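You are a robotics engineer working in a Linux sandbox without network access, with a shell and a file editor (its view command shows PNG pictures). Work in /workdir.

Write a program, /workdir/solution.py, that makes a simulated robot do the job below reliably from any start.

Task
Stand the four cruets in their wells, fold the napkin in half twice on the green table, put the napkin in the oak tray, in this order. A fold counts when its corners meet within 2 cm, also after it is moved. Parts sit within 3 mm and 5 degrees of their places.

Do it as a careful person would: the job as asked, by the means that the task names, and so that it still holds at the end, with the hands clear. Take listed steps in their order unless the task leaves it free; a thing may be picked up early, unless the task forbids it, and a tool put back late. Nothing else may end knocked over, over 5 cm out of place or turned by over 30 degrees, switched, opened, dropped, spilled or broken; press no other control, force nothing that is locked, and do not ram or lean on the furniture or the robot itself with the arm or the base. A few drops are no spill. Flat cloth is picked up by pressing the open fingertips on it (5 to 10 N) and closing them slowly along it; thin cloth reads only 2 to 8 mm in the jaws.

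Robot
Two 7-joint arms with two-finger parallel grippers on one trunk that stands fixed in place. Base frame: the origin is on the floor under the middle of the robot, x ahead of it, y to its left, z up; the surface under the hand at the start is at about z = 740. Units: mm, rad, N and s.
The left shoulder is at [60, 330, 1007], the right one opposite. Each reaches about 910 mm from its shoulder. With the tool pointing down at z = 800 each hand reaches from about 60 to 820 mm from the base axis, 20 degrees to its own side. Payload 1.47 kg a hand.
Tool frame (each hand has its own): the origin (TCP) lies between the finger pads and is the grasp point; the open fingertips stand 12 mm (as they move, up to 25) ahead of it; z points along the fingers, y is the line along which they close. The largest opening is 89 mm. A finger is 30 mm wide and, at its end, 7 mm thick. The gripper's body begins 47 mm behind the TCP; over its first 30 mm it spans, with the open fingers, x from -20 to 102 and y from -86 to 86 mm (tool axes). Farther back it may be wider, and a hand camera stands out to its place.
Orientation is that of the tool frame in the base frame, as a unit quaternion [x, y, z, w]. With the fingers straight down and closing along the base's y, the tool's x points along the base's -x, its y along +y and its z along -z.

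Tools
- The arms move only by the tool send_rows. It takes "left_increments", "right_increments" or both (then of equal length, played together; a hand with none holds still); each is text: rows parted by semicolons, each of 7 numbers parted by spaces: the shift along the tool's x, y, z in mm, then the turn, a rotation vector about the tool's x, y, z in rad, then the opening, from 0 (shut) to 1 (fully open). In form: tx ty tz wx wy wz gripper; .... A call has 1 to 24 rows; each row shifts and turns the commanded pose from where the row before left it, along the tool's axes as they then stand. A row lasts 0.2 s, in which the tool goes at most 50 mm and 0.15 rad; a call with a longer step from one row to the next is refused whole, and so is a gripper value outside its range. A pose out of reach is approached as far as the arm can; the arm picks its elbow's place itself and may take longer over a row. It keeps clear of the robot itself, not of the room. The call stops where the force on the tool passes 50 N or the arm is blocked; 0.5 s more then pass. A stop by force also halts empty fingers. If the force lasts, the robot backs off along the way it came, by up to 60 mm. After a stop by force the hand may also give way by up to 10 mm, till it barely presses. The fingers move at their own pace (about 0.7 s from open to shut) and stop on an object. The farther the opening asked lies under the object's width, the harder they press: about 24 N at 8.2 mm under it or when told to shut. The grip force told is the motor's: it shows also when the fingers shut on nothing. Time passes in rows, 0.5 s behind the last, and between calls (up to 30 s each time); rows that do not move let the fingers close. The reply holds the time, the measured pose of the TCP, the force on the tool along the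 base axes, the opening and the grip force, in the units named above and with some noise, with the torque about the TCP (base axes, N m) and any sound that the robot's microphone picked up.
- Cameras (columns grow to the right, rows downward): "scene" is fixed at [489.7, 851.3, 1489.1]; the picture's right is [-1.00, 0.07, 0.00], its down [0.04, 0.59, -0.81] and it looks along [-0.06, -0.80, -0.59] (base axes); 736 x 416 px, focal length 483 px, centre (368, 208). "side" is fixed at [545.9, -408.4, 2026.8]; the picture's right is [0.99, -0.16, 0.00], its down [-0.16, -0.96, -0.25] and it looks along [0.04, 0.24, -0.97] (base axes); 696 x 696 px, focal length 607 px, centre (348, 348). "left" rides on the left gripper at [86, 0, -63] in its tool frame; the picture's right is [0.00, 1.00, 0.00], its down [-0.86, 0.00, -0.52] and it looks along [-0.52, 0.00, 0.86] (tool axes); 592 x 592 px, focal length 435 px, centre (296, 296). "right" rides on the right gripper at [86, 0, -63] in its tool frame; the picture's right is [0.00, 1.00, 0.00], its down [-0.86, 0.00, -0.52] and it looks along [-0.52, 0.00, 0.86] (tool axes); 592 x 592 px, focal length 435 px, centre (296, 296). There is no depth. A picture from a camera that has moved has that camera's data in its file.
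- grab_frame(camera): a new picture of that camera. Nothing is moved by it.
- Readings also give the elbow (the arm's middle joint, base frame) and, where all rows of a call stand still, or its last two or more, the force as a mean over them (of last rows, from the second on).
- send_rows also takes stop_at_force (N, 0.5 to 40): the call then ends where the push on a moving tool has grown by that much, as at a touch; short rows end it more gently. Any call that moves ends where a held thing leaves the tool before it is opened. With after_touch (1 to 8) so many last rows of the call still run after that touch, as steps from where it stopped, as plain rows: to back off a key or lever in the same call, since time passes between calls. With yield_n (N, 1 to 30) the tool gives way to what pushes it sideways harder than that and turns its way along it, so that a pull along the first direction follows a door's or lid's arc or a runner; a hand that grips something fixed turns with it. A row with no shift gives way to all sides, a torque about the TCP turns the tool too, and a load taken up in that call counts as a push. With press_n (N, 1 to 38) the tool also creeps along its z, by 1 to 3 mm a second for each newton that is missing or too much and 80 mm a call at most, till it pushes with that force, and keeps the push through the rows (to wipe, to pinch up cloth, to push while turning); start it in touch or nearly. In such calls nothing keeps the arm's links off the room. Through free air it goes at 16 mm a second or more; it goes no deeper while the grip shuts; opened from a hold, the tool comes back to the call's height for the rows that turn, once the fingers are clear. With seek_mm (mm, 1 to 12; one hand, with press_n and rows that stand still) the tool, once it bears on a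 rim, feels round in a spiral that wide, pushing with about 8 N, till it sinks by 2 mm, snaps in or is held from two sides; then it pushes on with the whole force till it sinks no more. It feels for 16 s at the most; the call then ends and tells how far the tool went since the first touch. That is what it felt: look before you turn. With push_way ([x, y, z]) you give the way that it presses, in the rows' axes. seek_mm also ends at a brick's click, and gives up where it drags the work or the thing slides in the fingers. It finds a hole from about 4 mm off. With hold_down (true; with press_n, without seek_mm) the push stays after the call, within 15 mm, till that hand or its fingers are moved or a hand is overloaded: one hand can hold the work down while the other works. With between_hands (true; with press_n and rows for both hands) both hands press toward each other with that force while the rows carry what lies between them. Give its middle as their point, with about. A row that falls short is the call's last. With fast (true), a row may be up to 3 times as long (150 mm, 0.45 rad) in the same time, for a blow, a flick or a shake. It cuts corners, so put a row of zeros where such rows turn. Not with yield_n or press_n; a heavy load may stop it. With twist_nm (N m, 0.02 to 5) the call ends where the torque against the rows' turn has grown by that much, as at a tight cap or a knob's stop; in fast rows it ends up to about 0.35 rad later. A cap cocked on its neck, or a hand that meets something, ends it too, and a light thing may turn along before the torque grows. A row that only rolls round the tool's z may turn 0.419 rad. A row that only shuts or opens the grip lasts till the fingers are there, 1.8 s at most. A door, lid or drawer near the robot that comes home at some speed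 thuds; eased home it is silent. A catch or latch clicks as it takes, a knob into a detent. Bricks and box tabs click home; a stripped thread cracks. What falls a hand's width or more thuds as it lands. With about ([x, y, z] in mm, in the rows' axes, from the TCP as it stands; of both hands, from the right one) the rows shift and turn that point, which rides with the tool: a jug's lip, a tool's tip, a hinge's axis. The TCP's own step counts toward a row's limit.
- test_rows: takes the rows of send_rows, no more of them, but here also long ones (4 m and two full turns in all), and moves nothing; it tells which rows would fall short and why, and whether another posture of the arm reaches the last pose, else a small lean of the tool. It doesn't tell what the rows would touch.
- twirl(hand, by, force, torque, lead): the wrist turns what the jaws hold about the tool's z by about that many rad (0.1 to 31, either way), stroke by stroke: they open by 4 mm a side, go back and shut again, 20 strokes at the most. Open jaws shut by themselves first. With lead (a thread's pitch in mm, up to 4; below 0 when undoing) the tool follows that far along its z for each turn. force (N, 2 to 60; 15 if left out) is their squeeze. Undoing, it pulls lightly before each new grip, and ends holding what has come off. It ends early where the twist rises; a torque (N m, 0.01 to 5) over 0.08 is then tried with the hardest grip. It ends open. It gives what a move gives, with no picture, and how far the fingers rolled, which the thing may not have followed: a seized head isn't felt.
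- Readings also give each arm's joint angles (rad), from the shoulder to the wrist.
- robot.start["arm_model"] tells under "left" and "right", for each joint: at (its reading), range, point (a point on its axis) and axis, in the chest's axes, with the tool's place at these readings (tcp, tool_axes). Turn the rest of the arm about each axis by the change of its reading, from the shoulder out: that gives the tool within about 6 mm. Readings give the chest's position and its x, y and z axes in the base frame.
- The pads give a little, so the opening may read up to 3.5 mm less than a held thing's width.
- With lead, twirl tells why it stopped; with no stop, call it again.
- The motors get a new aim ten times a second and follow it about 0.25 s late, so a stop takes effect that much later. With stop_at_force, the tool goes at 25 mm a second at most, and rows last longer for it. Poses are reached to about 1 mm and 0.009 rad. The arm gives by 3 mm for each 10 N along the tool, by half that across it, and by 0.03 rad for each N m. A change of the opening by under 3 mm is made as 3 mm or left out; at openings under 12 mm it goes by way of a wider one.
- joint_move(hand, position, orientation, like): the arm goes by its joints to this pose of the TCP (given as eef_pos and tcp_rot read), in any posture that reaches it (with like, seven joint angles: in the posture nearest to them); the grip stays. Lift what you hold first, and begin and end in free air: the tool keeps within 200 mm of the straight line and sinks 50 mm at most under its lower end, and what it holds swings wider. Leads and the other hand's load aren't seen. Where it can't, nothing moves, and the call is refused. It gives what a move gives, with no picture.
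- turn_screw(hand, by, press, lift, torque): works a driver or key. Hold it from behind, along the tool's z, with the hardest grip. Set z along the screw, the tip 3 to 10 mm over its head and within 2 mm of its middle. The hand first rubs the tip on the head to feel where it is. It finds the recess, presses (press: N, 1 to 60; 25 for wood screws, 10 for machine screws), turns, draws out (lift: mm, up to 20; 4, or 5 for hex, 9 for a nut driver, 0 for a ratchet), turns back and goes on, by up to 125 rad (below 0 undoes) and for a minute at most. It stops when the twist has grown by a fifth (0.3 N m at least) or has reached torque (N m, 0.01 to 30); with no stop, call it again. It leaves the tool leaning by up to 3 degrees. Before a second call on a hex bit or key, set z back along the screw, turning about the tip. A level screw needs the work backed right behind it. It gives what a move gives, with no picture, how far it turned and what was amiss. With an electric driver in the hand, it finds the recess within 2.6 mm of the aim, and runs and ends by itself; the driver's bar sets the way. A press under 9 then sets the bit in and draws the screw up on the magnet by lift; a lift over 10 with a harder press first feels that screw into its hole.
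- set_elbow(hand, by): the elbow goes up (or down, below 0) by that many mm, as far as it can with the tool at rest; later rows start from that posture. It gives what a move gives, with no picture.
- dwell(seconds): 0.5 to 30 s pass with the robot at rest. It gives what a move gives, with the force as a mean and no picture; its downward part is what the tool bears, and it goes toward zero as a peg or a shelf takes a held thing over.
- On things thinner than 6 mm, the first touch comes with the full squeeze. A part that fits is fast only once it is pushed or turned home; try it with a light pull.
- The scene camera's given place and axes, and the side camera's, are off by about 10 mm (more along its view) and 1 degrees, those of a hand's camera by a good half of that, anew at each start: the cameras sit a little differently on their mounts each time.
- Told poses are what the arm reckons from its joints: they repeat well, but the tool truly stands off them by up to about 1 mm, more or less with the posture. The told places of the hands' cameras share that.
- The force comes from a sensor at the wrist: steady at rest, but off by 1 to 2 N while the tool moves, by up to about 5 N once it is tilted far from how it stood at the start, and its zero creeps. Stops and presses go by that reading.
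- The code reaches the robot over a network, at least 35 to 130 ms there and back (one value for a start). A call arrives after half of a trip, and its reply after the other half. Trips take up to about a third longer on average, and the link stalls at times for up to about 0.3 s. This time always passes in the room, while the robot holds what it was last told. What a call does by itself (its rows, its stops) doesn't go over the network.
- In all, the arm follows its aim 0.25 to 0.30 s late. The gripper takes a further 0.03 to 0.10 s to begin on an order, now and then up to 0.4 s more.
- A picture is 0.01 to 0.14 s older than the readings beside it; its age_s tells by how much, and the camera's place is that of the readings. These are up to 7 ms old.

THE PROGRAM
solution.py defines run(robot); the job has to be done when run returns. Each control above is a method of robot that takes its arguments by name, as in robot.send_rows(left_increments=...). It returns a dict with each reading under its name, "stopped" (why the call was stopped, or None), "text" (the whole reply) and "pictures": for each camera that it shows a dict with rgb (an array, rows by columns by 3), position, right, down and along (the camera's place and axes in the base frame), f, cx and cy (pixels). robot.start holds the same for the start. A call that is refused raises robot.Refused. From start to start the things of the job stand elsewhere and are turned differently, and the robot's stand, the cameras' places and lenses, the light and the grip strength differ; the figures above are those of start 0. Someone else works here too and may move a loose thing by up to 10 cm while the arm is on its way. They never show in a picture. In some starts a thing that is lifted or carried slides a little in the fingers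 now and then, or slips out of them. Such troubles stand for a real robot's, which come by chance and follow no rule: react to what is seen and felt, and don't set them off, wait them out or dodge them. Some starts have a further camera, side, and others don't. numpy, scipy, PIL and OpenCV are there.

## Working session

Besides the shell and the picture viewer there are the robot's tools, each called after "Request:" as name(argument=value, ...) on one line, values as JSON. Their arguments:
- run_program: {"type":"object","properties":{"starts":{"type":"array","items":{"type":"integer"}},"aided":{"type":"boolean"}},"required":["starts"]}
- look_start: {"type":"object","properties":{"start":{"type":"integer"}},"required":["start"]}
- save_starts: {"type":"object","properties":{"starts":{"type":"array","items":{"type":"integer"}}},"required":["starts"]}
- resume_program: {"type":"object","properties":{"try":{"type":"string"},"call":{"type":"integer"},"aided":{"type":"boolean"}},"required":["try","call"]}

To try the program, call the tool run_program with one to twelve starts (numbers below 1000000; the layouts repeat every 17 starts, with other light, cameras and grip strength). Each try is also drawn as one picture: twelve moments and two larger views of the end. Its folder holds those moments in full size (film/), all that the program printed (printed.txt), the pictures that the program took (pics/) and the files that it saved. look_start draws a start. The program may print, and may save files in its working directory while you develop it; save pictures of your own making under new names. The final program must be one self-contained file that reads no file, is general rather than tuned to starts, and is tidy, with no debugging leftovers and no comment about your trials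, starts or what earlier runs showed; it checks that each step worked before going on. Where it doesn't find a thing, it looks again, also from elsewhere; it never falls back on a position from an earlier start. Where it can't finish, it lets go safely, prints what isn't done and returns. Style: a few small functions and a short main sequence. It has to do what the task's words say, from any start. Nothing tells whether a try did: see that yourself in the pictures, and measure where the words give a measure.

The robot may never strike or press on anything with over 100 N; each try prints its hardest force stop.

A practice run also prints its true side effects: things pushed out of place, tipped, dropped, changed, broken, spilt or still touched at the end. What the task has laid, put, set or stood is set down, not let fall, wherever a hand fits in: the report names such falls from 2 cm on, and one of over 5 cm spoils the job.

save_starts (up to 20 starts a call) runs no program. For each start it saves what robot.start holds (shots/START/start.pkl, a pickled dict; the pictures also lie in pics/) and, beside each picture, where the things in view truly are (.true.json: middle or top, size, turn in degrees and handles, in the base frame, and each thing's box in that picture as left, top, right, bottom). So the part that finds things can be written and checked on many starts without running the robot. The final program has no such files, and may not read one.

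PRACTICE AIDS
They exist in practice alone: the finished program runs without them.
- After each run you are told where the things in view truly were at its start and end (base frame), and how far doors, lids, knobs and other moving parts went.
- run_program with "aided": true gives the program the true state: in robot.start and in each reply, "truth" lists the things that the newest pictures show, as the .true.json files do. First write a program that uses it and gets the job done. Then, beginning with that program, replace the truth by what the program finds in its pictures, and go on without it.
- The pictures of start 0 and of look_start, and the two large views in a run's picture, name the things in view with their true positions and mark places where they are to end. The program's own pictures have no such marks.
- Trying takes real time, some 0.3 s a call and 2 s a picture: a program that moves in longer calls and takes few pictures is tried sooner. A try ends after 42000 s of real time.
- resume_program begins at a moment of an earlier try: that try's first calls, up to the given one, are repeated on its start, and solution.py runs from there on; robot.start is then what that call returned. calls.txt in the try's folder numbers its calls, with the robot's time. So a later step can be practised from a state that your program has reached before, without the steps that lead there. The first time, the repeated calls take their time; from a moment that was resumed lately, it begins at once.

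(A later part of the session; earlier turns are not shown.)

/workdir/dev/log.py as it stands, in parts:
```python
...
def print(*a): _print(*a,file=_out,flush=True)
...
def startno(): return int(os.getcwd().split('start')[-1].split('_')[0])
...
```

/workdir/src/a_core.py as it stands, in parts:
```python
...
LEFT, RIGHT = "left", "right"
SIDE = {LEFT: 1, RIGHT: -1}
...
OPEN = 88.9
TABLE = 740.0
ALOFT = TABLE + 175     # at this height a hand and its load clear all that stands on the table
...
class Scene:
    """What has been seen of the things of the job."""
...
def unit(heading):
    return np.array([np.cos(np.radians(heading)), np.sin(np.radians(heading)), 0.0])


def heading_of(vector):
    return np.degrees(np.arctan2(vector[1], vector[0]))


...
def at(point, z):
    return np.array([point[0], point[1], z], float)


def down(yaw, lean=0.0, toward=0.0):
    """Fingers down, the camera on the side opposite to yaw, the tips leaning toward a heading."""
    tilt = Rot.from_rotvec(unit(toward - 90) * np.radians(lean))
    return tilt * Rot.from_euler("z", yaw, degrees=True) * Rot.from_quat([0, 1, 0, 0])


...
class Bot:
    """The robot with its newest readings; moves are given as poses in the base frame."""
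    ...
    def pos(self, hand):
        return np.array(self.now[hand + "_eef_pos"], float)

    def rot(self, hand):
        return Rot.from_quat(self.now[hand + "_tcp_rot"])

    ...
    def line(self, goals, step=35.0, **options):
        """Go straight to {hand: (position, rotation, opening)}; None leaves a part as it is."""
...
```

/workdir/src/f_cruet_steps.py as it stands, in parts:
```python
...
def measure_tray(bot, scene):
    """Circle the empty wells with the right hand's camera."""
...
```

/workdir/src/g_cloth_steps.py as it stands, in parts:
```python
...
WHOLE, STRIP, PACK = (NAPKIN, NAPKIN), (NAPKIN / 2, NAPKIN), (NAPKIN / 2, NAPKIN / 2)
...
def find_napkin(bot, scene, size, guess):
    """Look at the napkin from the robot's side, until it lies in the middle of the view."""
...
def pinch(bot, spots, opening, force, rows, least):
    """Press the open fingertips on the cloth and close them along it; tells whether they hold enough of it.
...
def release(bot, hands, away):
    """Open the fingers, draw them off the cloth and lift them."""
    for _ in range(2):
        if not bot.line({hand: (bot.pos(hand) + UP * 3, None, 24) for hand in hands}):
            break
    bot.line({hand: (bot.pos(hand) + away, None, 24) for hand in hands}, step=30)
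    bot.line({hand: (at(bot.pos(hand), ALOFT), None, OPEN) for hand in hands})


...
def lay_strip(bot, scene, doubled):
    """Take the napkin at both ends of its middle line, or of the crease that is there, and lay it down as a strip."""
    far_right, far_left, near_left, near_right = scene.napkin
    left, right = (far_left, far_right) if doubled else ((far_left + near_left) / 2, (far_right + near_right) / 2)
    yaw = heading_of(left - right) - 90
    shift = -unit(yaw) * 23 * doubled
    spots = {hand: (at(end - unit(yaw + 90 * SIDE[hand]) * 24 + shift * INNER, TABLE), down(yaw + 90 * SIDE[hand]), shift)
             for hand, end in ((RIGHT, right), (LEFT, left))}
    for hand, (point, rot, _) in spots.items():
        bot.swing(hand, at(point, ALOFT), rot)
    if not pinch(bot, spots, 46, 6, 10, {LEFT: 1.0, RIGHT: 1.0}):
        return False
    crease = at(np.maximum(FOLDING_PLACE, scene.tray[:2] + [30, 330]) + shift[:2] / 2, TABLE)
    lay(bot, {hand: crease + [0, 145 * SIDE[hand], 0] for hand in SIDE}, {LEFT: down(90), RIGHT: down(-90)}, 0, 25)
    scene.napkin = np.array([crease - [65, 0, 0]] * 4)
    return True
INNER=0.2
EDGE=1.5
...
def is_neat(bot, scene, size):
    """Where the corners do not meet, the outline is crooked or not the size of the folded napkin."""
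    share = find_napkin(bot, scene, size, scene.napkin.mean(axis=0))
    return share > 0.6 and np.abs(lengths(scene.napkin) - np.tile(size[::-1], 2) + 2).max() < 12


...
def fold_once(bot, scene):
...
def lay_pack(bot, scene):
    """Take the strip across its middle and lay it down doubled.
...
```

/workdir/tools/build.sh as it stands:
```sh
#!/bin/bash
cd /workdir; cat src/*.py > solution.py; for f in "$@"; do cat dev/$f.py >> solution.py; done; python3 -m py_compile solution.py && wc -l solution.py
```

```bash
cd /workdir; cat > tools/cl.sh <<'E'
#!/bin/bash
for d in $(ls -d runs/$1_* | sort); do echo "== ${d#*start} $(grep -E "^V |squeeze|spot_cloth|is_neat|Stopped|Error|  #|The cruets" $d/log.txt | sed -E "s/^[0-9]+ t[0-9]+ //; s/ top [0-9]+ \[\[.*//; s/TRUE pairs/T/; s/spot_cloth \[\[.*\]\] \[/[/; s/squeeze//; s/\('[lr]', ([0-9.]+), [0-9.]+\)/\1/g; s/\. / /g; s/is_neat True/ok/" | cut -c1-${2:-100} | tr '\n' ';')"; done
E
chmod +x tools/cl.sh; tools/cl.sh 017
```

```text
== 2723 V inner 0.0 press 10 first edge 12;[324 335 331 339.] 0.89 T 339 335 all 475; 2.1 2.1;[337 164 339 170.] 0.95 T 2 2 all 338;ok; 3.1 4.5;[170 168 169 168.] 0.97 T 9 3 all 10;ok;
== 2745 V inner 0.3 press 10 first edge 12;[326 337 332 341.] 0.87 T 339 336 all 475; 2.1 2.1;[338 167 340 171.] 0.98 T 4 1 all 338;ok; 3.3 2.1;[314 174 332 167.] 0.88 T 1 18 all 330; 0.0 2.1;[321 172 331 167.] 0.93 T 1 14 all 330;is_neat False; 0.0 1.5;[328 167 333 169.] 0.93 T 1 7 all 332;ok; 3.3 2.4;[317 192 321 149.] 0.69 T 2 33 all 315; 0.0 1.5;[324 176 327 160.] 0.70 T 1 22 all 324;is_neat False; 0.0 1.5;[326 174 330 167.] 0.82 T 2 7 all 330;is_neat False; 0.0 1.5;[324 172 332 167.] 0.78 T 2 7 all 331;is_neat False;
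== 2768 V inner 0.0 press 15 first edge 12;[325 338 332 340.] 0.87 T 339 335 all 475; 2.0 2.0;[338 168 337 169.] 0.93 T 3 1 all 338;ok; 2.7 3.2;[169 168 171 167.] 0.97 T 8 2 all 9;ok;
== 2775 V inner 0.3 press 15 first edge 12;[329 336 330 339.] 0.88 T 340 335 all 475; 1.9 1.9;  # 43 72.9 ['release'] ['left hand out of reach, approached as far as the arm can: row 3 (row 3: th;  # 44 74.1 ['find_napkin'] ['left hand out of reach, approached as far as the arm can: row 1 (row 1;  # 49 81.0 ['find_napkin'] ['right hand out of reach, approached as far as the arm can: row 1 (row ;[335 166 339 168.] 0.97 T 3 2 all 339;ok; 3.3 3.7;[169 168 171 166.] 0.93 T 10 3 all 10;ok;
== 2796 V inner 0.0 press 10 first edge 12;[328 337 331 339.] 0.90 T 339 336 all 475; 2.0 2.0;[337 166 341 169.] 0.90 T 3 1 all 340;ok; 3.1 2.0;[319 166 325 169.] 0.82 T 1 9 all 323; 0.0 2.0;[321 169 332 166.] 0.86 T 1 11 all 331;is_neat False; 0.0 1.6;[324 167 338 167.] 0.92 T 2 9 all 337;is_neat False; 0.0 0.0;[329 166 335 167.] 0.86 T 1 9 all 335;ok; 2.7 3.1;[339 172 306 168.] 0.60 T 2 14 all 317; 0.0 0.0;[308 170 321 166.] 0.78 T 2 14 all 320;is_neat False; 0.0 2.0;[315 168 320 167.] 0.85 T 2 7 all 319;is_neat False; 0.0 2.0;[317 167 326 168.] 0.88 T 2 4 all 326;is_neat False;
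== 2819 V inner 0.3 press 10 first edge 12;[325 337 332 340.] 0.90 T 339 335 all 475; 2.0 2.0;[338 168 337 169.] 0.93 T 2 2 all 338;ok; 2.7 2.0;[322 169 323 168.] 0.97 T 1 11 all 323; 0.0 0.0;[324 168 324 168.] 0.86 T 2 9 all 324;is_neat False; 0.0 1.7;[329 169 330 168.] 0.84 T 1 6 all 330;ok; 2.7 2.0;[315 182 324 163.] 0.82 T 2 25 all 323; 0.0 2.0;[318 179 324 163.] 0.82 T 1 18 all 322;is_neat False; 0.0 2.0;[327 172 327 167.] 0.74 T 2 11 all 326;ok; 2.7 12.2;[332 177 340 159.] 0.52 T 2 14 all 306; 0.0 2.0;[338 175 335 160.] 0.53 T 2 12 all 309;is_neat False; 0.0 2.0;[341 187 337 158.] 0.42 T 3 9 all 310;is_neat False; 0.0 0.0;[325 167 311 171.] 0.62 T 3 7 all 310;is_neat False;
== 2826 V inner 0.0 press 15 first edge 12;[334 337 323 341.] 0.85 T 340 335 all 475; 2.1 2.1;  # 45 70.9 ['release'] ['right hand out of reach, approached as far as the arm can: row 2 (row 2: t;  # 46 71.8 ['find_napkin'] ['left hand out of reach, approached as far as the arm can: row 1 (row 1;  # 51 80.1 ['find_napkin'] ['right hand out of reach, approached as far as the arm can: row 1 (row ;[339 168 338 170.] 0.93 T 2 4 all 337;ok; 2.8 3.9;[170 170 171 166.] 0.97 T 7 4 all 7;ok;
== 2842 V inner 0.3 press 15 first edge 12;[326 336 331 339.] 0.91 T 339 335 all 475; 2.0 2.0;[336 167 337 169.] 0.95 T 1 3 all 337;ok; 3.5 3.5;[170 167 171 167.] 0.95 T 11 1 all 11;ok;
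== 2870 V inner 0.0 press 10 first edge 1.5;[326 338 332 340.] 0.90 T 339 335 all 475; 2.0 2.0;[339 167 337 169.] 0.96 T 3 1 all 338;ok; 2.7 4.3;[170 168 169 168.] 0.95 T 12 3 all 12;ok;
== 2877 V inner 0.3 press 10 first edge 1.5;[332 336 324 340.] 0.84 T 339 335 all 475; 2.0 2.0;  # 43 64.7 ['release'] ['left hand out of reach, approached as far as the arm can: row 3 (row 3: th;  # 48 72.4 ['find_napkin'] ['right hand out of reach, approached as far as the arm can: row 1 (row ;[337 168 339 169.] 0.94 T 3 4 all 339;ok; 3.2 3.6;[169 168 170 166.] 0.94 T 9 3 all 10;ok;
== 2893 V inner 0.0 press 15 first edge 1.5;[326 337 332 340.] 0.92 T 339 335 all 475; 2.0 2.0;[339 167 339 170.] 0.99 T 3 1 all 339;ok; 3.3 4.0;[170 167 170 169.] 0.95 T 11 2 all 13;ok;
== 2915 V inner 0.3 press 15 first edge 1.5;[327 336 332 341.] 0.93 T 339 336 all 475; 2.0 2.0;[335 166 341 170.] 0.94 T 3 2 all 340;ok; 3.2 4.4;[170 166 170 169.] 0.91 T 10 2 all 11;ok;
```

```bash
cd /workdir; python3 - <<'E'
p='src/g_cloth_steps.py'; s=open(p).read()
s=s.replace('''    shift = -unit(yaw) * 23 * doubled
    spots = {hand: (at(end - unit(yaw + 90 * SIDE[hand]) * 24 + shift * INNER, TABLE), down(yaw + 90 * SIDE[hand]), shift)
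''','''    inner, outer, meet, lean, force = GRAB if doubled else (-23, 23, 0, 0, 6)
    shift = unit(yaw) * (meet - (inner + outer) / 2)
    spots = {hand: (at(end - unit(yaw + 90 * SIDE[hand]) * 24 + unit(yaw) * (inner + outer) / 2, TABLE + 1), down(yaw + 90 * SIDE[hand], lean, yaw + 180), shift)
''').replace("pinch(bot, spots, 46, 6, 10, {LEFT: 1.0","pinch(bot, spots, outer - inner, force, 10, {LEFT: 1.0").replace(" + shift[:2] / 2, TABLE)",", TABLE)").replace("INNER=0.2","GRAB=0")
s=s.replace('''    bot.line({hand: (at(bot.pos(hand), ALOFT), None, OPEN) for hand in hands})
''','''    bot.line({hand: (at(bot.pos(hand), ALOFT), down(heading_of(bot.rot(hand).apply([-1, 0, 0]))), OPEN) for hand in hands})
''')
open(p,'w').write(s)
E
cat > dev/e12.py <<'E'


def _run(robot):
    global GRAB,EDGE,PRESS
    k=startno()//17-175
    GRAB=[(-17,4,4,0,6),(-24,4,4,0,6),(-20,20,0,0,6),(-28,14,-28,6,8),(-28,14,-14,4,8),(-40,6,-10,0,8)][k%6]
    print('V',GRAB)
    bot,scene=Bot(robot),Scene(); measure_tray(bot,scene); fold_once(bot,scene)
    EDGE,PRESS=16,8
    real=globals()['pinch']
    globals()['pinch']=lambda b,sp,o,f,r,l: real(b,sp,o,f,r,{LEFT:99,RIGHT:99})
    lay_pack(bot,scene); globals()['pinch']=real
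    EDGE,PRESS=2,16; find_napkin(bot, scene, STRIP, scene.napkin.mean(axis=0))
    if lay_strip(bot,scene,True) and is_neat(bot,scene,STRIP) and lay_pack(bot,scene): is_neat(bot,scene,PACK)
E
tools/build.sh log e12; python3 -c "
L=[3,8,14,4]
print([17*(175+k)+L[(k+k//4)%4] for k in range(12)])"
```

```text
1074 solution.py
[2978, 3000, 3023, 3030, 3051, 3074, 3081, 3097, 3125, 3132, 3148, 3170]
```

Request:
run_program(starts=[2978,3000,3023,3030,3051,3074,3081,3097,3125,3132,3148,3170], aided=true)

```text
start 2978: the program ran to its end; ended at 156 s after 83 calls; force stops 0; side effects: none; picture: runs/018_start2978/film.png
truly, at the start (base frame, mm): salt shaker middle [350.0, 285.0, 771.0], turned 160.0 degrees; pepper shaker middle [638.0, 226.0, 773.0], turned -82.0 degrees; vinegar cruet middle [701.0, 211.0, 785.0], turned -20.0 degrees; oil cruet middle [471.0, 261.0, 785.0], turned -67.0 degrees; napkin middle [494.0, -27.0, 741.0], its own corners [[690.0, -162.0, 741.0], [627.0, 168.0, 741.0], [298.0, 106.0, 741.0], [356.0, -219.0, 741.0]], 100% lying open; green table top [695.0, -83.0, 740.0], turned 90.0 degrees; oak tray top [474.0, -380.0, 748.0], turned 90.0 degrees; oak tray middle [510.0, -380.0, 752.0], turned -90.0 degrees
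truly, at the end (base frame, mm): salt shaker middle [350.0, 285.0, 771.0], turned 160.0 degrees; pepper shaker middle [638.0, 226.0, 773.0], turned -82.0 degrees; vinegar cruet middle [701.0, 211.0, 785.0], turned -20.0 degrees; oil cruet middle [471.0, 261.0, 785.0], turned -67.0 degrees; napkin middle [507.0, 5.0, 741.0], its own corners [[427.0, -160.0, 741.0], [428.0, 169.0, 741.0], [427.0, 170.0, 742.0], [429.0, -160.0, 742.0]], 50% lying open; green table top [695.0, -83.0, 740.0], turned 90.0 degrees; oak tray top [474.0, -380.0, 748.0], turned 90.0 degrees; oak tray middle [510.0, -380.0, 752.0], turned -90.0 degrees; tray leaflet middle [867.0, -306.0, 873.0], turned -92.0 degrees

start 3000: the program ran to its end; ended at 234 s after 118 calls; force stops 0; side effects: none; picture: runs/018_start3000/film.png
truly, at the start (base frame, mm): salt shaker middle [315.0, 330.0, 771.0], turned -113.0 degrees; pepper shaker middle [484.0, 406.0, 773.0], turned 5.0 degrees; vinegar cruet middle [437.0, 273.0, 785.0], turned 61.0 degrees; oil cruet middle [549.0, 380.0, 785.0], turned -164.0 degrees; napkin middle [428.0, 4.0, 741.0], its own corners [[613.0, -146.0, 741.0], [577.0, 188.0, 741.0], [243.0, 152.0, 741.0], [275.0, -177.0, 741.0]], 100% lying open; green table top [595.0, -33.0, 740.0], turned 90.0 degrees; oak tray top [374.0, -330.0, 748.0], turned 90.0 degrees; oak tray middle [410.0, -330.0, 752.0], turned -90.0 degrees; tray leaflet middle [802.0, -276.0, 873.0], turned -79.0 degrees
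truly, at the end (base frame, mm): salt shaker middle [315.0, 330.0, 771.0], turned -113.0 degrees; pepper shaker middle [484.0, 406.0, 773.0], turned 5.0 degrees; vinegar cruet middle [437.0, 273.0, 785.0], turned 61.0 degrees; oil cruet middle [549.0, 380.0, 785.0], turned -164.0 degrees; napkin middle [499.0, 49.0, 743.0], its own corners [[424.0, 134.0, 741.0], [419.0, 134.0, 742.0], [417.0, 132.0, 743.0], [419.0, 121.0, 741.0]], 26% lying open; green table top [595.0, -33.0, 740.0], turned 90.0 degrees; oak tray top [374.0, -330.0, 748.0], turned 90.0 degrees

start 3023: the program ran to its end; ended at 132 s after 80 calls; force stops 0; side effects: none; picture: runs/018_start3023/film.png
truly, at the start (base frame, mm): salt shaker middle [550.0, 281.0, 771.0], turned -129.0 degrees; pepper shaker middle [653.0, 342.0, 773.0], turned 91.0 degrees; vinegar cruet middle [408.0, 330.0, 785.0], turned 123.0 degrees; oil cruet middle [737.0, 279.0, 785.0], turned -90.0 degrees; napkin middle [521.0, 6.0, 741.0], its own corners [[701.0, -150.0, 741.0], [675.0, 186.0, 741.0], [341.0, 160.0, 741.0], [363.0, -171.0, 741.0]], 100% lying open; green table top [695.0, -33.0, 740.0], turned 90.0 degrees; oak tray top [474.0, -330.0, 748.0], turned 90.0 degrees; oak tray middle [510.0, -330.0, 752.0], turned -90.0 degrees
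truly, at the end (base frame, mm): salt shaker middle [550.0, 281.0, 771.0], turned -129.0 degrees; pepper shaker middle [653.0, 342.0, 773.0], turned 91.0 degrees; vinegar cruet middle [408.0, 330.0, 785.0], turned 123.0 degrees; oil cruet middle [737.0, 279.0, 785.0], turned -90.0 degrees; napkin middle [518.0, 12.0, 742.0], its own corners [[430.0, -150.0, 741.0], [442.0, 176.0, 741.0], [467.0, 186.0, 741.0], [430.0, -146.0, 742.0]], 50% lying open; green table top [695.0, -33.0, 740.0], turned 90.0 degrees; oak tray top [474.0, -330.0, 748.0], turned 90.0 degrees; oak tray middle [510.0, -330.0, 752.0], turned -90.0 degrees; tray leaflet middle [840.0, -302.0, 873.0], turned -93.0 degrees

start 3030: the program ran to its end; ended at 141 s after 80 calls; force stops 0; side effects: none; picture: runs/018_start3030/film.png
truly, at the start (base frame, mm): salt shaker middle [575.0, 254.0, 771.0], turned 114.0 degrees; pepper shaker middle [456.0, 369.0, 773.0], turned 58.0 degrees; vinegar cruet middle [428.0, 229.0, 785.0], turned -125.0 degrees; oil cruet middle [605.0, 356.0, 785.0], turned -62.0 degrees; napkin middle [563.0, 6.0, 741.0], its own corners [[766.0, -120.0, 741.0], [689.0, 204.0, 741.0], [362.0, 130.0, 741.0], [434.0, -193.0, 741.0]], 100% lying open; green table top [745.0, -33.0, 740.0], turned 90.0 degrees; oak tray top [524.0, -330.0, 748.0], turned 90.0 degrees; oak tray middle [560.0, -330.0, 752.0], turned -90.0 degrees
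truly, at the end (base frame, mm): salt shaker middle [575.0, 254.0, 771.0], turned 114.0 degrees; pepper shaker middle [456.0, 369.0, 773.0], turned 58.0 degrees; vinegar cruet middle [428.0, 229.0, 785.0], turned -125.0 degrees; oil cruet middle [605.0, 356.0, 785.0], turned -62.0 degrees; napkin middle [508.0, 16.0, 742.0], its own corners [[410.0, -140.0, 741.0], [443.0, 182.0, 741.0], [460.0, 196.0, 741.0], [407.0, -135.0, 742.0]], 50% lying open; green table top [745.0, -33.0, 740.0], turned 90.0 degrees; oak tray top [524.0, -330.0, 748.0], turned 90.0 degrees; oak tray middle [560.0, -330.0, 752.0], turned -90.0 degrees; tray leaflet middle [968.0, -187.0, 873.0], turned -73.0 degrees

start 3051: the program ran to its end; ended at 187 s after 104 calls; force stops 0; side effects: none; picture: runs/018_start3051/film.png
truly, at the start (base frame, mm): salt shaker middle [315.0, 330.0, 771.0], turned -113.0 degrees; pepper shaker middle [484.0, 406.0, 773.0], turned 5.0 degrees; vinegar cruet middle [437.0, 273.0, 785.0], turned 61.0 degrees; oil cruet middle [549.0, 379.0, 785.0], turned -164.0 degrees; napkin middle [428.0, 4.0, 741.0], its own corners [[613.0, -146.0, 741.0], [577.0, 188.0, 741.0], [243.0, 152.0, 741.0], [275.0, -177.0, 741.0]], 100% lying open; green table top [595.0, -33.0, 740.0], turned 90.0 degrees; oak tray top [374.0, -330.0, 748.0], turned 90.0 degrees; oak tray middle [410.0, -330.0, 752.0], turned -90.0 degrees; tray leaflet middle [802.0, -276.0, 873.0], turned -79.0 degrees
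truly, at the end (base frame, mm): salt shaker middle [315.0, 330.0, 771.0], turned -113.0 degrees; pepper shaker middle [484.0, 406.0, 773.0], turned 5.0 degrees; vinegar cruet middle [437.0, 273.0, 785.0], turned 61.0 degrees; oil cruet middle [549.0, 379.0, 785.0], turned -164.0 degrees; napkin middle [498.0, 15.0, 742.0], its own corners [[397.0, -140.0, 741.0], [409.0, 175.0, 741.0], [440.0, 176.0, 742.0], [426.0, -135.0, 742.0]], 50% lying open; green table top [595.0, -33.0, 740.0], turned 90.0 degrees; oak tray top [374.0, -330.0, 748.0], turned 90.0 degrees; oak tray middle [410.0, -330.0, 752.0], turned -90.0 degrees

start 3074: the program ran to its end; ended at 118 s after 75 calls; force stops 0; side effects: none; picture: runs/018_start3074/film.png
truly, at the start (base frame, mm): salt shaker middle [550.0, 281.0, 771.0], turned -129.0 degrees; pepper shaker middle [653.0, 342.0, 773.0], turned 91.0 degrees; vinegar cruet middle [408.0, 330.0, 785.0], turned 124.0 degrees; oil cruet middle [737.0, 279.0, 785.0], turned -90.0 degrees; napkin middle [521.0, 6.0, 741.0], its own corners [[701.0, -150.0, 741.0], [675.0, 186.0, 741.0], [341.0, 160.0, 741.0], [363.0, -170.0, 741.0]], 100% lying open; green table top [695.0, -33.0, 740.0], turned 90.0 degrees; oak tray top [474.0, -330.0, 748.0], turned 90.0 degrees; oak tray middle [510.0, -330.0, 752.0], turned -90.0 degrees
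truly, at the end (base frame, mm): salt shaker middle [550.0, 281.0, 771.0], turned -129.0 degrees; pepper shaker middle [653.0, 342.0, 773.0], turned 91.0 degrees; vinegar cruet middle [408.0, 330.0, 785.0], turned 124.0 degrees; oil cruet middle [737.0, 279.0, 785.0], turned -90.0 degrees; napkin middle [520.0, 8.0, 742.0], its own corners [[440.0, -155.0, 741.0], [450.0, 176.0, 741.0], [446.0, 174.0, 741.0], [441.0, -155.0, 742.0]], 48% lying open; green table top [695.0, -33.0, 740.0], turned 90.0 degrees; oak tray top [474.0, -330.0, 748.0], turned 90.0 degrees; oak tray middle [510.0, -330.0, 752.0], turned -90.0 degrees; tray leaflet middle [841.0, -302.0, 873.0], turned -93.0 degrees

start 3081: the program ran to its end; ended at 133 s after 79 calls; force stops 0; side effects: none; picture: runs/018_start3081/film.png
truly, at the start (base frame, mm): salt shaker middle [575.0, 254.0, 771.0], turned 114.0 degrees; pepper shaker middle [456.0, 369.0, 773.0], turned 58.0 degrees; vinegar cruet middle [427.0, 229.0, 785.0], turned -125.0 degrees; oil cruet middle [605.0, 356.0, 785.0], turned -62.0 degrees; napkin middle [563.0, 6.0, 741.0], its own corners [[766.0, -120.0, 741.0], [689.0, 205.0, 741.0], [362.0, 130.0, 741.0], [435.0, -193.0, 741.0]], 100% lying open; green table top [745.0, -33.0, 740.0], turned 90.0 degrees; oak tray top [524.0, -330.0, 748.0], turned 90.0 degrees; oak tray middle [560.0, -330.0, 752.0], turned -90.0 degrees
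truly, at the end (base frame, mm): salt shaker middle [575.0, 254.0, 771.0], turned 114.0 degrees; pepper shaker middle [456.0, 369.0, 773.0], turned 58.0 degrees; vinegar cruet middle [427.0, 229.0, 785.0], turned -125.0 degrees; oil cruet middle [605.0, 356.0, 785.0], turned -62.0 degrees; napkin middle [533.0, 9.0, 741.0], its own corners [[452.0, -154.0, 741.0], [464.0, 178.0, 741.0], [458.0, 172.0, 741.0], [453.0, -153.0, 742.0]], 49% lying open; green table top [745.0, -33.0, 740.0], turned 90.0 degrees; oak tray top [524.0, -330.0, 748.0], turned 90.0 degrees; oak tray middle [560.0, -330.0, 752.0], turned -90.0 degrees; tray leaflet middle [968.0, -187.0, 873.0], turned -73.0 degrees

start 3097: the program ran to its end; ended at 135 s after 80 calls; force stops 0; side effects: none; picture: runs/018_start3097/film.png
truly, at the start (base frame, mm): salt shaker middle [350.0, 285.0, 771.0], turned 160.0 degrees; pepper shaker middle [638.0, 226.0, 773.0], turned -82.0 degrees; vinegar cruet middle [701.0, 211.0, 785.0], turned -20.0 degrees; oil cruet middle [471.0, 261.0, 785.0], turned -67.0 degrees; napkin middle [494.0, -27.0, 741.0], its own corners [[690.0, -162.0, 741.0], [627.0, 168.0, 741.0], [298.0, 106.0, 741.0], [356.0, -219.0, 741.0]], 100% lying open; green table top [695.0, -83.0, 740.0], turned 90.0 degrees; oak tray top [474.0, -380.0, 748.0], turned 90.0 degrees; oak tray middle [510.0, -380.0, 752.0], turned -90.0 degrees
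truly, at the end (base frame, mm): salt shaker middle [350.0, 285.0, 771.0], turned 160.0 degrees; pepper shaker middle [638.0, 226.0, 773.0], turned -82.0 degrees; vinegar cruet middle [701.0, 211.0, 785.0], turned -20.0 degrees; oil cruet middle [471.0, 261.0, 785.0], turned -67.0 degrees; napkin middle [510.0, 8.0, 741.0], its own corners [[429.0, -156.0, 741.0], [437.0, 175.0, 741.0], [435.0, 173.0, 741.0], [431.0, -156.0, 742.0]], 50% lying open; green table top [695.0, -83.0, 740.0], turned 90.0 degrees; oak tray top [474.0, -380.0, 748.0], turned 90.0 degrees; oak tray middle [510.0, -380.0, 752.0], turned -90.0 degrees; tray leaflet middle [867.0, -306.0, 873.0], turned -92.0 degrees

start 3125: the program ran to its end; ended at 169 s after 89 calls; force stops 0; side effects: none; picture: runs/018_start3125/film.png
truly, at the start (base frame, mm): salt shaker middle [550.0, 281.0, 771.0], turned -129.0 degrees; pepper shaker middle [653.0, 342.0, 773.0], turned 91.0 degrees; vinegar cruet middle [408.0, 330.0, 785.0], turned 124.0 degrees; oil cruet middle [737.0, 279.0, 785.0], turned -90.0 degrees; napkin middle [521.0, 6.0, 741.0], its own corners [[701.0, -150.0, 741.0], [675.0, 186.0, 741.0], [341.0, 160.0, 741.0], [363.0, -170.0, 741.0]], 100% lying open; green table top [695.0, -33.0, 740.0], turned 90.0 degrees; oak tray top [474.0, -330.0, 748.0], turned 90.0 degrees; oak tray middle [510.0, -330.0, 752.0], turned -90.0 degrees
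truly, at the end (base frame, mm): salt shaker middle [550.0, 281.0, 771.0], turned -129.0 degrees; pepper shaker middle [653.0, 342.0, 773.0], turned 91.0 degrees; vinegar cruet middle [408.0, 330.0, 785.0], turned 124.0 degrees; oil cruet middle [737.0, 279.0, 785.0], turned -90.0 degrees; napkin middle [495.0, 21.0, 742.0], its own corners [[419.0, -149.0, 741.0], [423.0, 188.0, 741.0], [421.0, 190.0, 742.0], [419.0, -146.0, 742.0]], 49% lying open; green table top [695.0, -33.0, 740.0], turned 90.0 degrees; oak tray top [474.0, -330.0, 748.0], turned 90.0 degrees

start 3132: the program ran to its end; ended at 145 s after 85 calls; force stops 0; side effects: none; picture: runs/018_start3132/film.png
truly, at the start (base frame, mm): salt shaker middle [575.0, 254.0, 771.0], turned 114.0 degrees; pepper shaker middle [456.0, 369.0, 773.0], turned 58.0 degrees; vinegar cruet middle [428.0, 229.0, 785.0], turned -125.0 degrees; oil cruet middle [605.0, 356.0, 785.0], turned -62.0 degrees; napkin middle [563.0, 6.0, 741.0], its own corners [[766.0, -120.0, 741.0], [689.0, 204.0, 741.0], [362.0, 130.0, 741.0], [434.0, -193.0, 741.0]], 100% lying open; green table top [745.0, -33.0, 740.0], turned 90.0 degrees; oak tray top [524.0, -330.0, 748.0], turned 90.0 degrees; oak tray middle [560.0, -330.0, 752.0], turned -90.0 degrees
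truly, at the end (base frame, mm): salt shaker middle [575.0, 254.0, 771.0], turned 114.0 degrees; pepper shaker middle [456.0, 369.0, 773.0], turned 58.0 degrees; vinegar cruet middle [428.0, 229.0, 785.0], turned -125.0 degrees; oil cruet middle [605.0, 356.0, 785.0], turned -62.0 degrees; napkin middle [510.0, 8.0, 742.0], its own corners [[428.0, -152.0, 741.0], [431.0, 166.0, 741.0], [430.0, 169.0, 741.0], [429.0, -151.0, 742.0]], 49% lying open; green table top [745.0, -33.0, 740.0], turned 90.0 degrees; oak tray top [524.0, -330.0, 748.0], turned 90.0 degrees; oak tray middle [560.0, -330.0, 752.0], turned -90.0 degrees; tray leaflet middle [968.0, -187.0, 873.0], turned -73.0 degrees

start 3148: the program ran to its end; ended at 191 s after 105 calls; force stops 0; side effects: none; picture: runs/018_start3148/film.png
truly, at the start (base frame, mm): salt shaker middle [350.0, 285.0, 771.0], turned 160.0 degrees; pepper shaker middle [638.0, 226.0, 773.0], turned -82.0 degrees; vinegar cruet middle [702.0, 211.0, 785.0], turned -20.0 degrees; oil cruet middle [471.0, 261.0, 785.0], turned -67.0 degrees; napkin middle [494.0, -27.0, 741.0], its own corners [[690.0, -162.0, 741.0], [627.0, 168.0, 741.0], [298.0, 106.0, 741.0], [356.0, -219.0, 741.0]], 100% lying open; green table top [695.0, -83.0, 740.0], turned 90.0 degrees; oak tray top [474.0, -380.0, 748.0], turned 90.0 degrees; oak tray middle [510.0, -380.0, 752.0], turned -90.0 degrees
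truly, at the end (base frame, mm): salt shaker middle [350.0, 285.0, 771.0], turned 160.0 degrees; pepper shaker middle [638.0, 226.0, 773.0], turned -82.0 degrees; vinegar cruet middle [702.0, 211.0, 785.0], turned -20.0 degrees; oil cruet middle [471.0, 261.0, 785.0], turned -67.0 degrees; napkin middle [509.0, 16.0, 742.0], its own corners [[416.0, -142.0, 741.0], [441.0, 186.0, 741.0], [437.0, 177.0, 741.0], [428.0, -139.0, 742.0]], 50% lying open; green table top [695.0, -83.0, 740.0], turned 90.0 degrees; oak tray top [474.0, -380.0, 748.0], turned 90.0 degrees; oak tray middle [510.0, -380.0, 752.0], turned -90.0 degrees

start 3170: the program ran to its end; ended at 148 s after 82 calls; force stops 0; side effects: none; picture: runs/018_start3170/film.png
truly, at the start (base frame, mm): salt shaker middle [315.0, 330.0, 771.0], turned -113.0 degrees; pepper shaker middle [484.0, 406.0, 773.0], turned 5.0 degrees; vinegar cruet middle [437.0, 273.0, 785.0], turned 61.0 degrees; oil cruet middle [549.0, 380.0, 785.0], turned -164.0 degrees; napkin middle [428.0, 4.0, 741.0], its own corners [[613.0, -146.0, 741.0], [577.0, 188.0, 741.0], [243.0, 152.0, 741.0], [275.0, -177.0, 741.0]], 100% lying open; green table top [595.0, -33.0, 740.0], turned 90.0 degrees; oak tray top [374.0, -330.0, 748.0], turned 90.0 degrees; oak tray middle [410.0, -330.0, 752.0], turned -90.0 degrees; tray leaflet middle [802.0, -276.0, 873.0], turned -79.0 degrees
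truly, at the end (base frame, mm): salt shaker middle [315.0, 330.0, 771.0], turned -113.0 degrees; pepper shaker middle [484.0, 406.0, 773.0], turned 5.0 degrees; vinegar cruet middle [437.0, 273.0, 785.0], turned 61.0 degrees; oil cruet middle [549.0, 380.0, 785.0], turned -164.0 degrees; napkin middle [514.0, 9.0, 742.0], its own corners [[432.0, -158.0, 741.0], [433.0, 173.0, 741.0], [445.0, 177.0, 742.0], [437.0, -154.0, 742.0]], 49% lying open; green table top [595.0, -33.0, 740.0], turned 90.0 degrees; oak tray top [374.0, -330.0, 748.0], turned 90.0 degrees; tray leaflet middle [802.0, -276.0, 873.0], turned -79.0 degrees; oak tray middle [410.0, -330.0, 752.0], turned -90.0 degrees
```

```bash
cd /workdir; tools/cl.sh 018
```

```text
== 2978 V (-17, 4, 4, 0, 6);[325 336 331 340.] 0.92 T 339 335 all 475; 2.0 2.0;[337 166 338 168.] 0.99 T 2 2 all 338;ok; 3.1 4.5;[323 166 323 169.] 0.94 T 2 2 all 323; 0.0 0.0;
== 3000 V (-24, 4, 4, 0, 6);[325 336 331 339.] 0.90 T 339 336 all 475; 2.0 2.0;[336 166 339 169.] 0.95 T 4 2 all 339;ok; 3.2 2.0;[318 165 332 169.] 0.92 T 4 15 all 333; 2.0 2.0;[333 165 335 166.] 0.97 T 3 2 all 337;ok; 3.2 4.1;[169 174 172 163.] 0.92 T 14 3 all 14;ok;
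== 3023 V (-20, 20, 0, 0, 6);[326 337 332 340.] 0.88 T 339 335 all 475; 2.0 2.0;[338 166 339 169.] 0.93 T 3 2 all 339;ok; 2.8 2.5;[315 164 322 170.] 0.88 T 1 6 all 321; 0.0 2.0;
== 3030 V (-28, 14, -28, 6, 8);[325 338 331 340.] 0.85 T 340 335 all 475; 2.2 2.2;[338 168 337 169.] 0.93 T 3 4 all 337;ok; 2.9 2.2;[318 167 330 169.] 0.94 T 7 8 all 330; 0.0 8.3;
== 3051 V (-28, 14, -14, 4, 8);[325 337 332 340.] 0.88 T 339 336 all 475; 2.0 2.0;[339 166 339 169.] 0.97 T 3 1 all 338;ok; 2.9 4.1;[321 166 324 169.] 0.93 T 1 1 all 323; 1.7 1.7;[337 176 330 180.] 0.69 T 17 30 all 332;ok; 2.3 2.9;
== 3074 V (-40, 6, -10, 0, 8);[327 337 332 339.] 0.90 T 339 335 all 475; 1.9 1.9;[339 166 338 168.] 0.93 T 3 2 all 338;ok; 3.2 2.4;[316 165 323 169.] 0.88 T 1 6 all 323; 0.0 4.3;
== 3081 V (-17, 4, 4, 0, 6);[334 338 322 341.] 0.88 T 339 335 all 475; 1.9 1.9;[337 168 338 170.] 0.96 T 3 3 all 338;ok; 2.7 1.9;[314 157 333 173.] 0.87 T 3 16 all 332; 0.0 0.0;
== 3097 V (-24, 4, 4, 0, 6);[325 336 331 339.] 0.89 T 339 335 all 475; 2.0 2.0;[338 167 338 169.] 0.96 T 2 2 all 338;ok; 2.8 2.5;[316 168 324 167.] 0.91 T 3 6 all 325; 0.0 5.3;
== 3125 V (-20, 20, 0, 0, 6);[326 337 332 340.] 0.90 T 339 335 all 475; 2.0 2.0;[337 168 337 169.] 0.95 T 3 3 all 338;ok; 3.2 2.9;[339 159 334 171.] 0.57 T 6 23 all 314; 2.0 2.0;[312 175 340 170.] 0.66 T 3 3 all 339;is_neat False;
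== 3132 V (-28, 14, -28, 6, 8);[329 338 330 340.] 0.85 T 340 335 all 475; 1.9 1.9;[336 168 340 168.] 0.93 T 3 3 all 339;ok; 3.2 4.0;[320 165 324 170.] 0.95 T 1 4 all 324; 0.0 0.0;
== 3148 V (-28, 14, -14, 4, 8);[326 336 331 339.] 0.93 T 339 335 all 475; 2.0 2.0;[338 167 338 169.] 0.97 T 2 2 all 338;ok; 2.8 2.5;[314 159 325 170.] 0.83 T 2 7 all 326; 1.5 4.0;[338 165 337 165.] 0.87 T 14 2 all 336;ok; 2.0 2.0;
== 3170 V (-40, 6, -10, 0, 8);[327 337 332 341.] 0.90 T 339 336 all 475; 2.1 2.1;[336 167 339 169.] 0.96 T 1 2 all 338;ok; 2.7 4.0;[323 166 323 170.] 0.93 T 1 3 all 323; 12.0 2.1;
```

```bash
cd /workdir; cut -c1-200 runs/010_start1073/log.txt | head -20; for d in runs/01[4-8]_*; do grep -E "'lay'" $d/all.txt | grep -oE "gap [0-9.]+ [0-9.]+" | awk -v d=$d '$2<10 && $3<14 {print d,$0}'; done | head -20
```

```text
{'w2': 136, 'force': 14, 'op2': 52, 'back': 4, 'lean2': 15, 'd3': 24, 'out3': 20, 'lean1': 25}
NAP start call 0 t 0.0 real 0 [[636, -60, 741], [586, 273, 741], [254, 222, 741], [300, -105, 741]] top 752.0 open 1.0 {}
pressed left call 5 t 12.6 [423.9, 223.4, 764.5] F [-1.2, 0.3, 6.8] gap 46.5 0.8 elb [147, 308, 1290] q [0.2, 0.1, 0.1, 2.6, -0.0, 0.4, -1.1]
pressed right call 5 t 12.6 [465.9, -58.4, 764.5] F [-0.9, -0.6, 5.5] gap 46.8 0.6 elb [203, -252, 1257] q [0.5, 0.4, 0.1, 2.2, -0.1, 0.6, -1.1]
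closed left call 6 t 16.6 [424.2, 223.6, 765.7] F [-0.9, -0.2, 6.3] gap 2.1 26.4 elb [147, 307, 1291] q [0.2, 0.1, 0.1, 2.6, -0.0, 0.4, -1.1]
closed right call 6 t 16.6 [466.5, -57.9, 765.8] F [0.1, -0.3, 6.2] gap 2.1 26.6 elb [201, -252, 1257] q [0.5, 0.4, 0.1, 2.2, -0.1, 0.6, -1.1]
NAP pinched call 6 t 16.6 real 91 [[636, -60, 741], [586, 273, 741], [254, 222, 741], [300, -105, 741]] top 752.0 open 1.0 {}
start left call 8 t 21.2 [334.2, 154.7, 940.3] F [-0.1, -0.1, 0.3] gap 2.1 25.9 elb [-27, 351, 1291] q [0.4, -0.5, 0.2, 2.6, 0.1, 1.1, -1.1]
start right call 8 t 21.2 [335.1, -135.0, 940.8] F [-0.1, 0.1, -0.2] gap 2.1 25.7 elb [-12, -353, 1294] q [0.4, -0.4, 0.2, 2.5, 0.1, 1.0, -1.0]
laid left call 9 t 24.5 [582.6, 154.5, 774.6] F [-0.3, 0.1, 0.1] gap 2.1 25.5 elb [308, 273, 1161] q [0.2, 0.8, 0.1, 1.3, 0.0, 1.4, -1.3]
laid right call 9 t 24.5 [581.4, -135.2, 772.8] F [-0.1, 0.1, 0.0] gap 2.1 26.2 elb [309, -262, 1155] q [0.2, 0.9, 0.1, 1.3, 0.1, 1.4, -1.3]
NAP fold1 call 13 t 30.6 real 247 [[423, -159, 741], [424, 175, 741], [423, 177, 742], [421, -159, 741]] top 759.0 open 0.51 {}
RES1 pairs R 2 L 2 all 336
```

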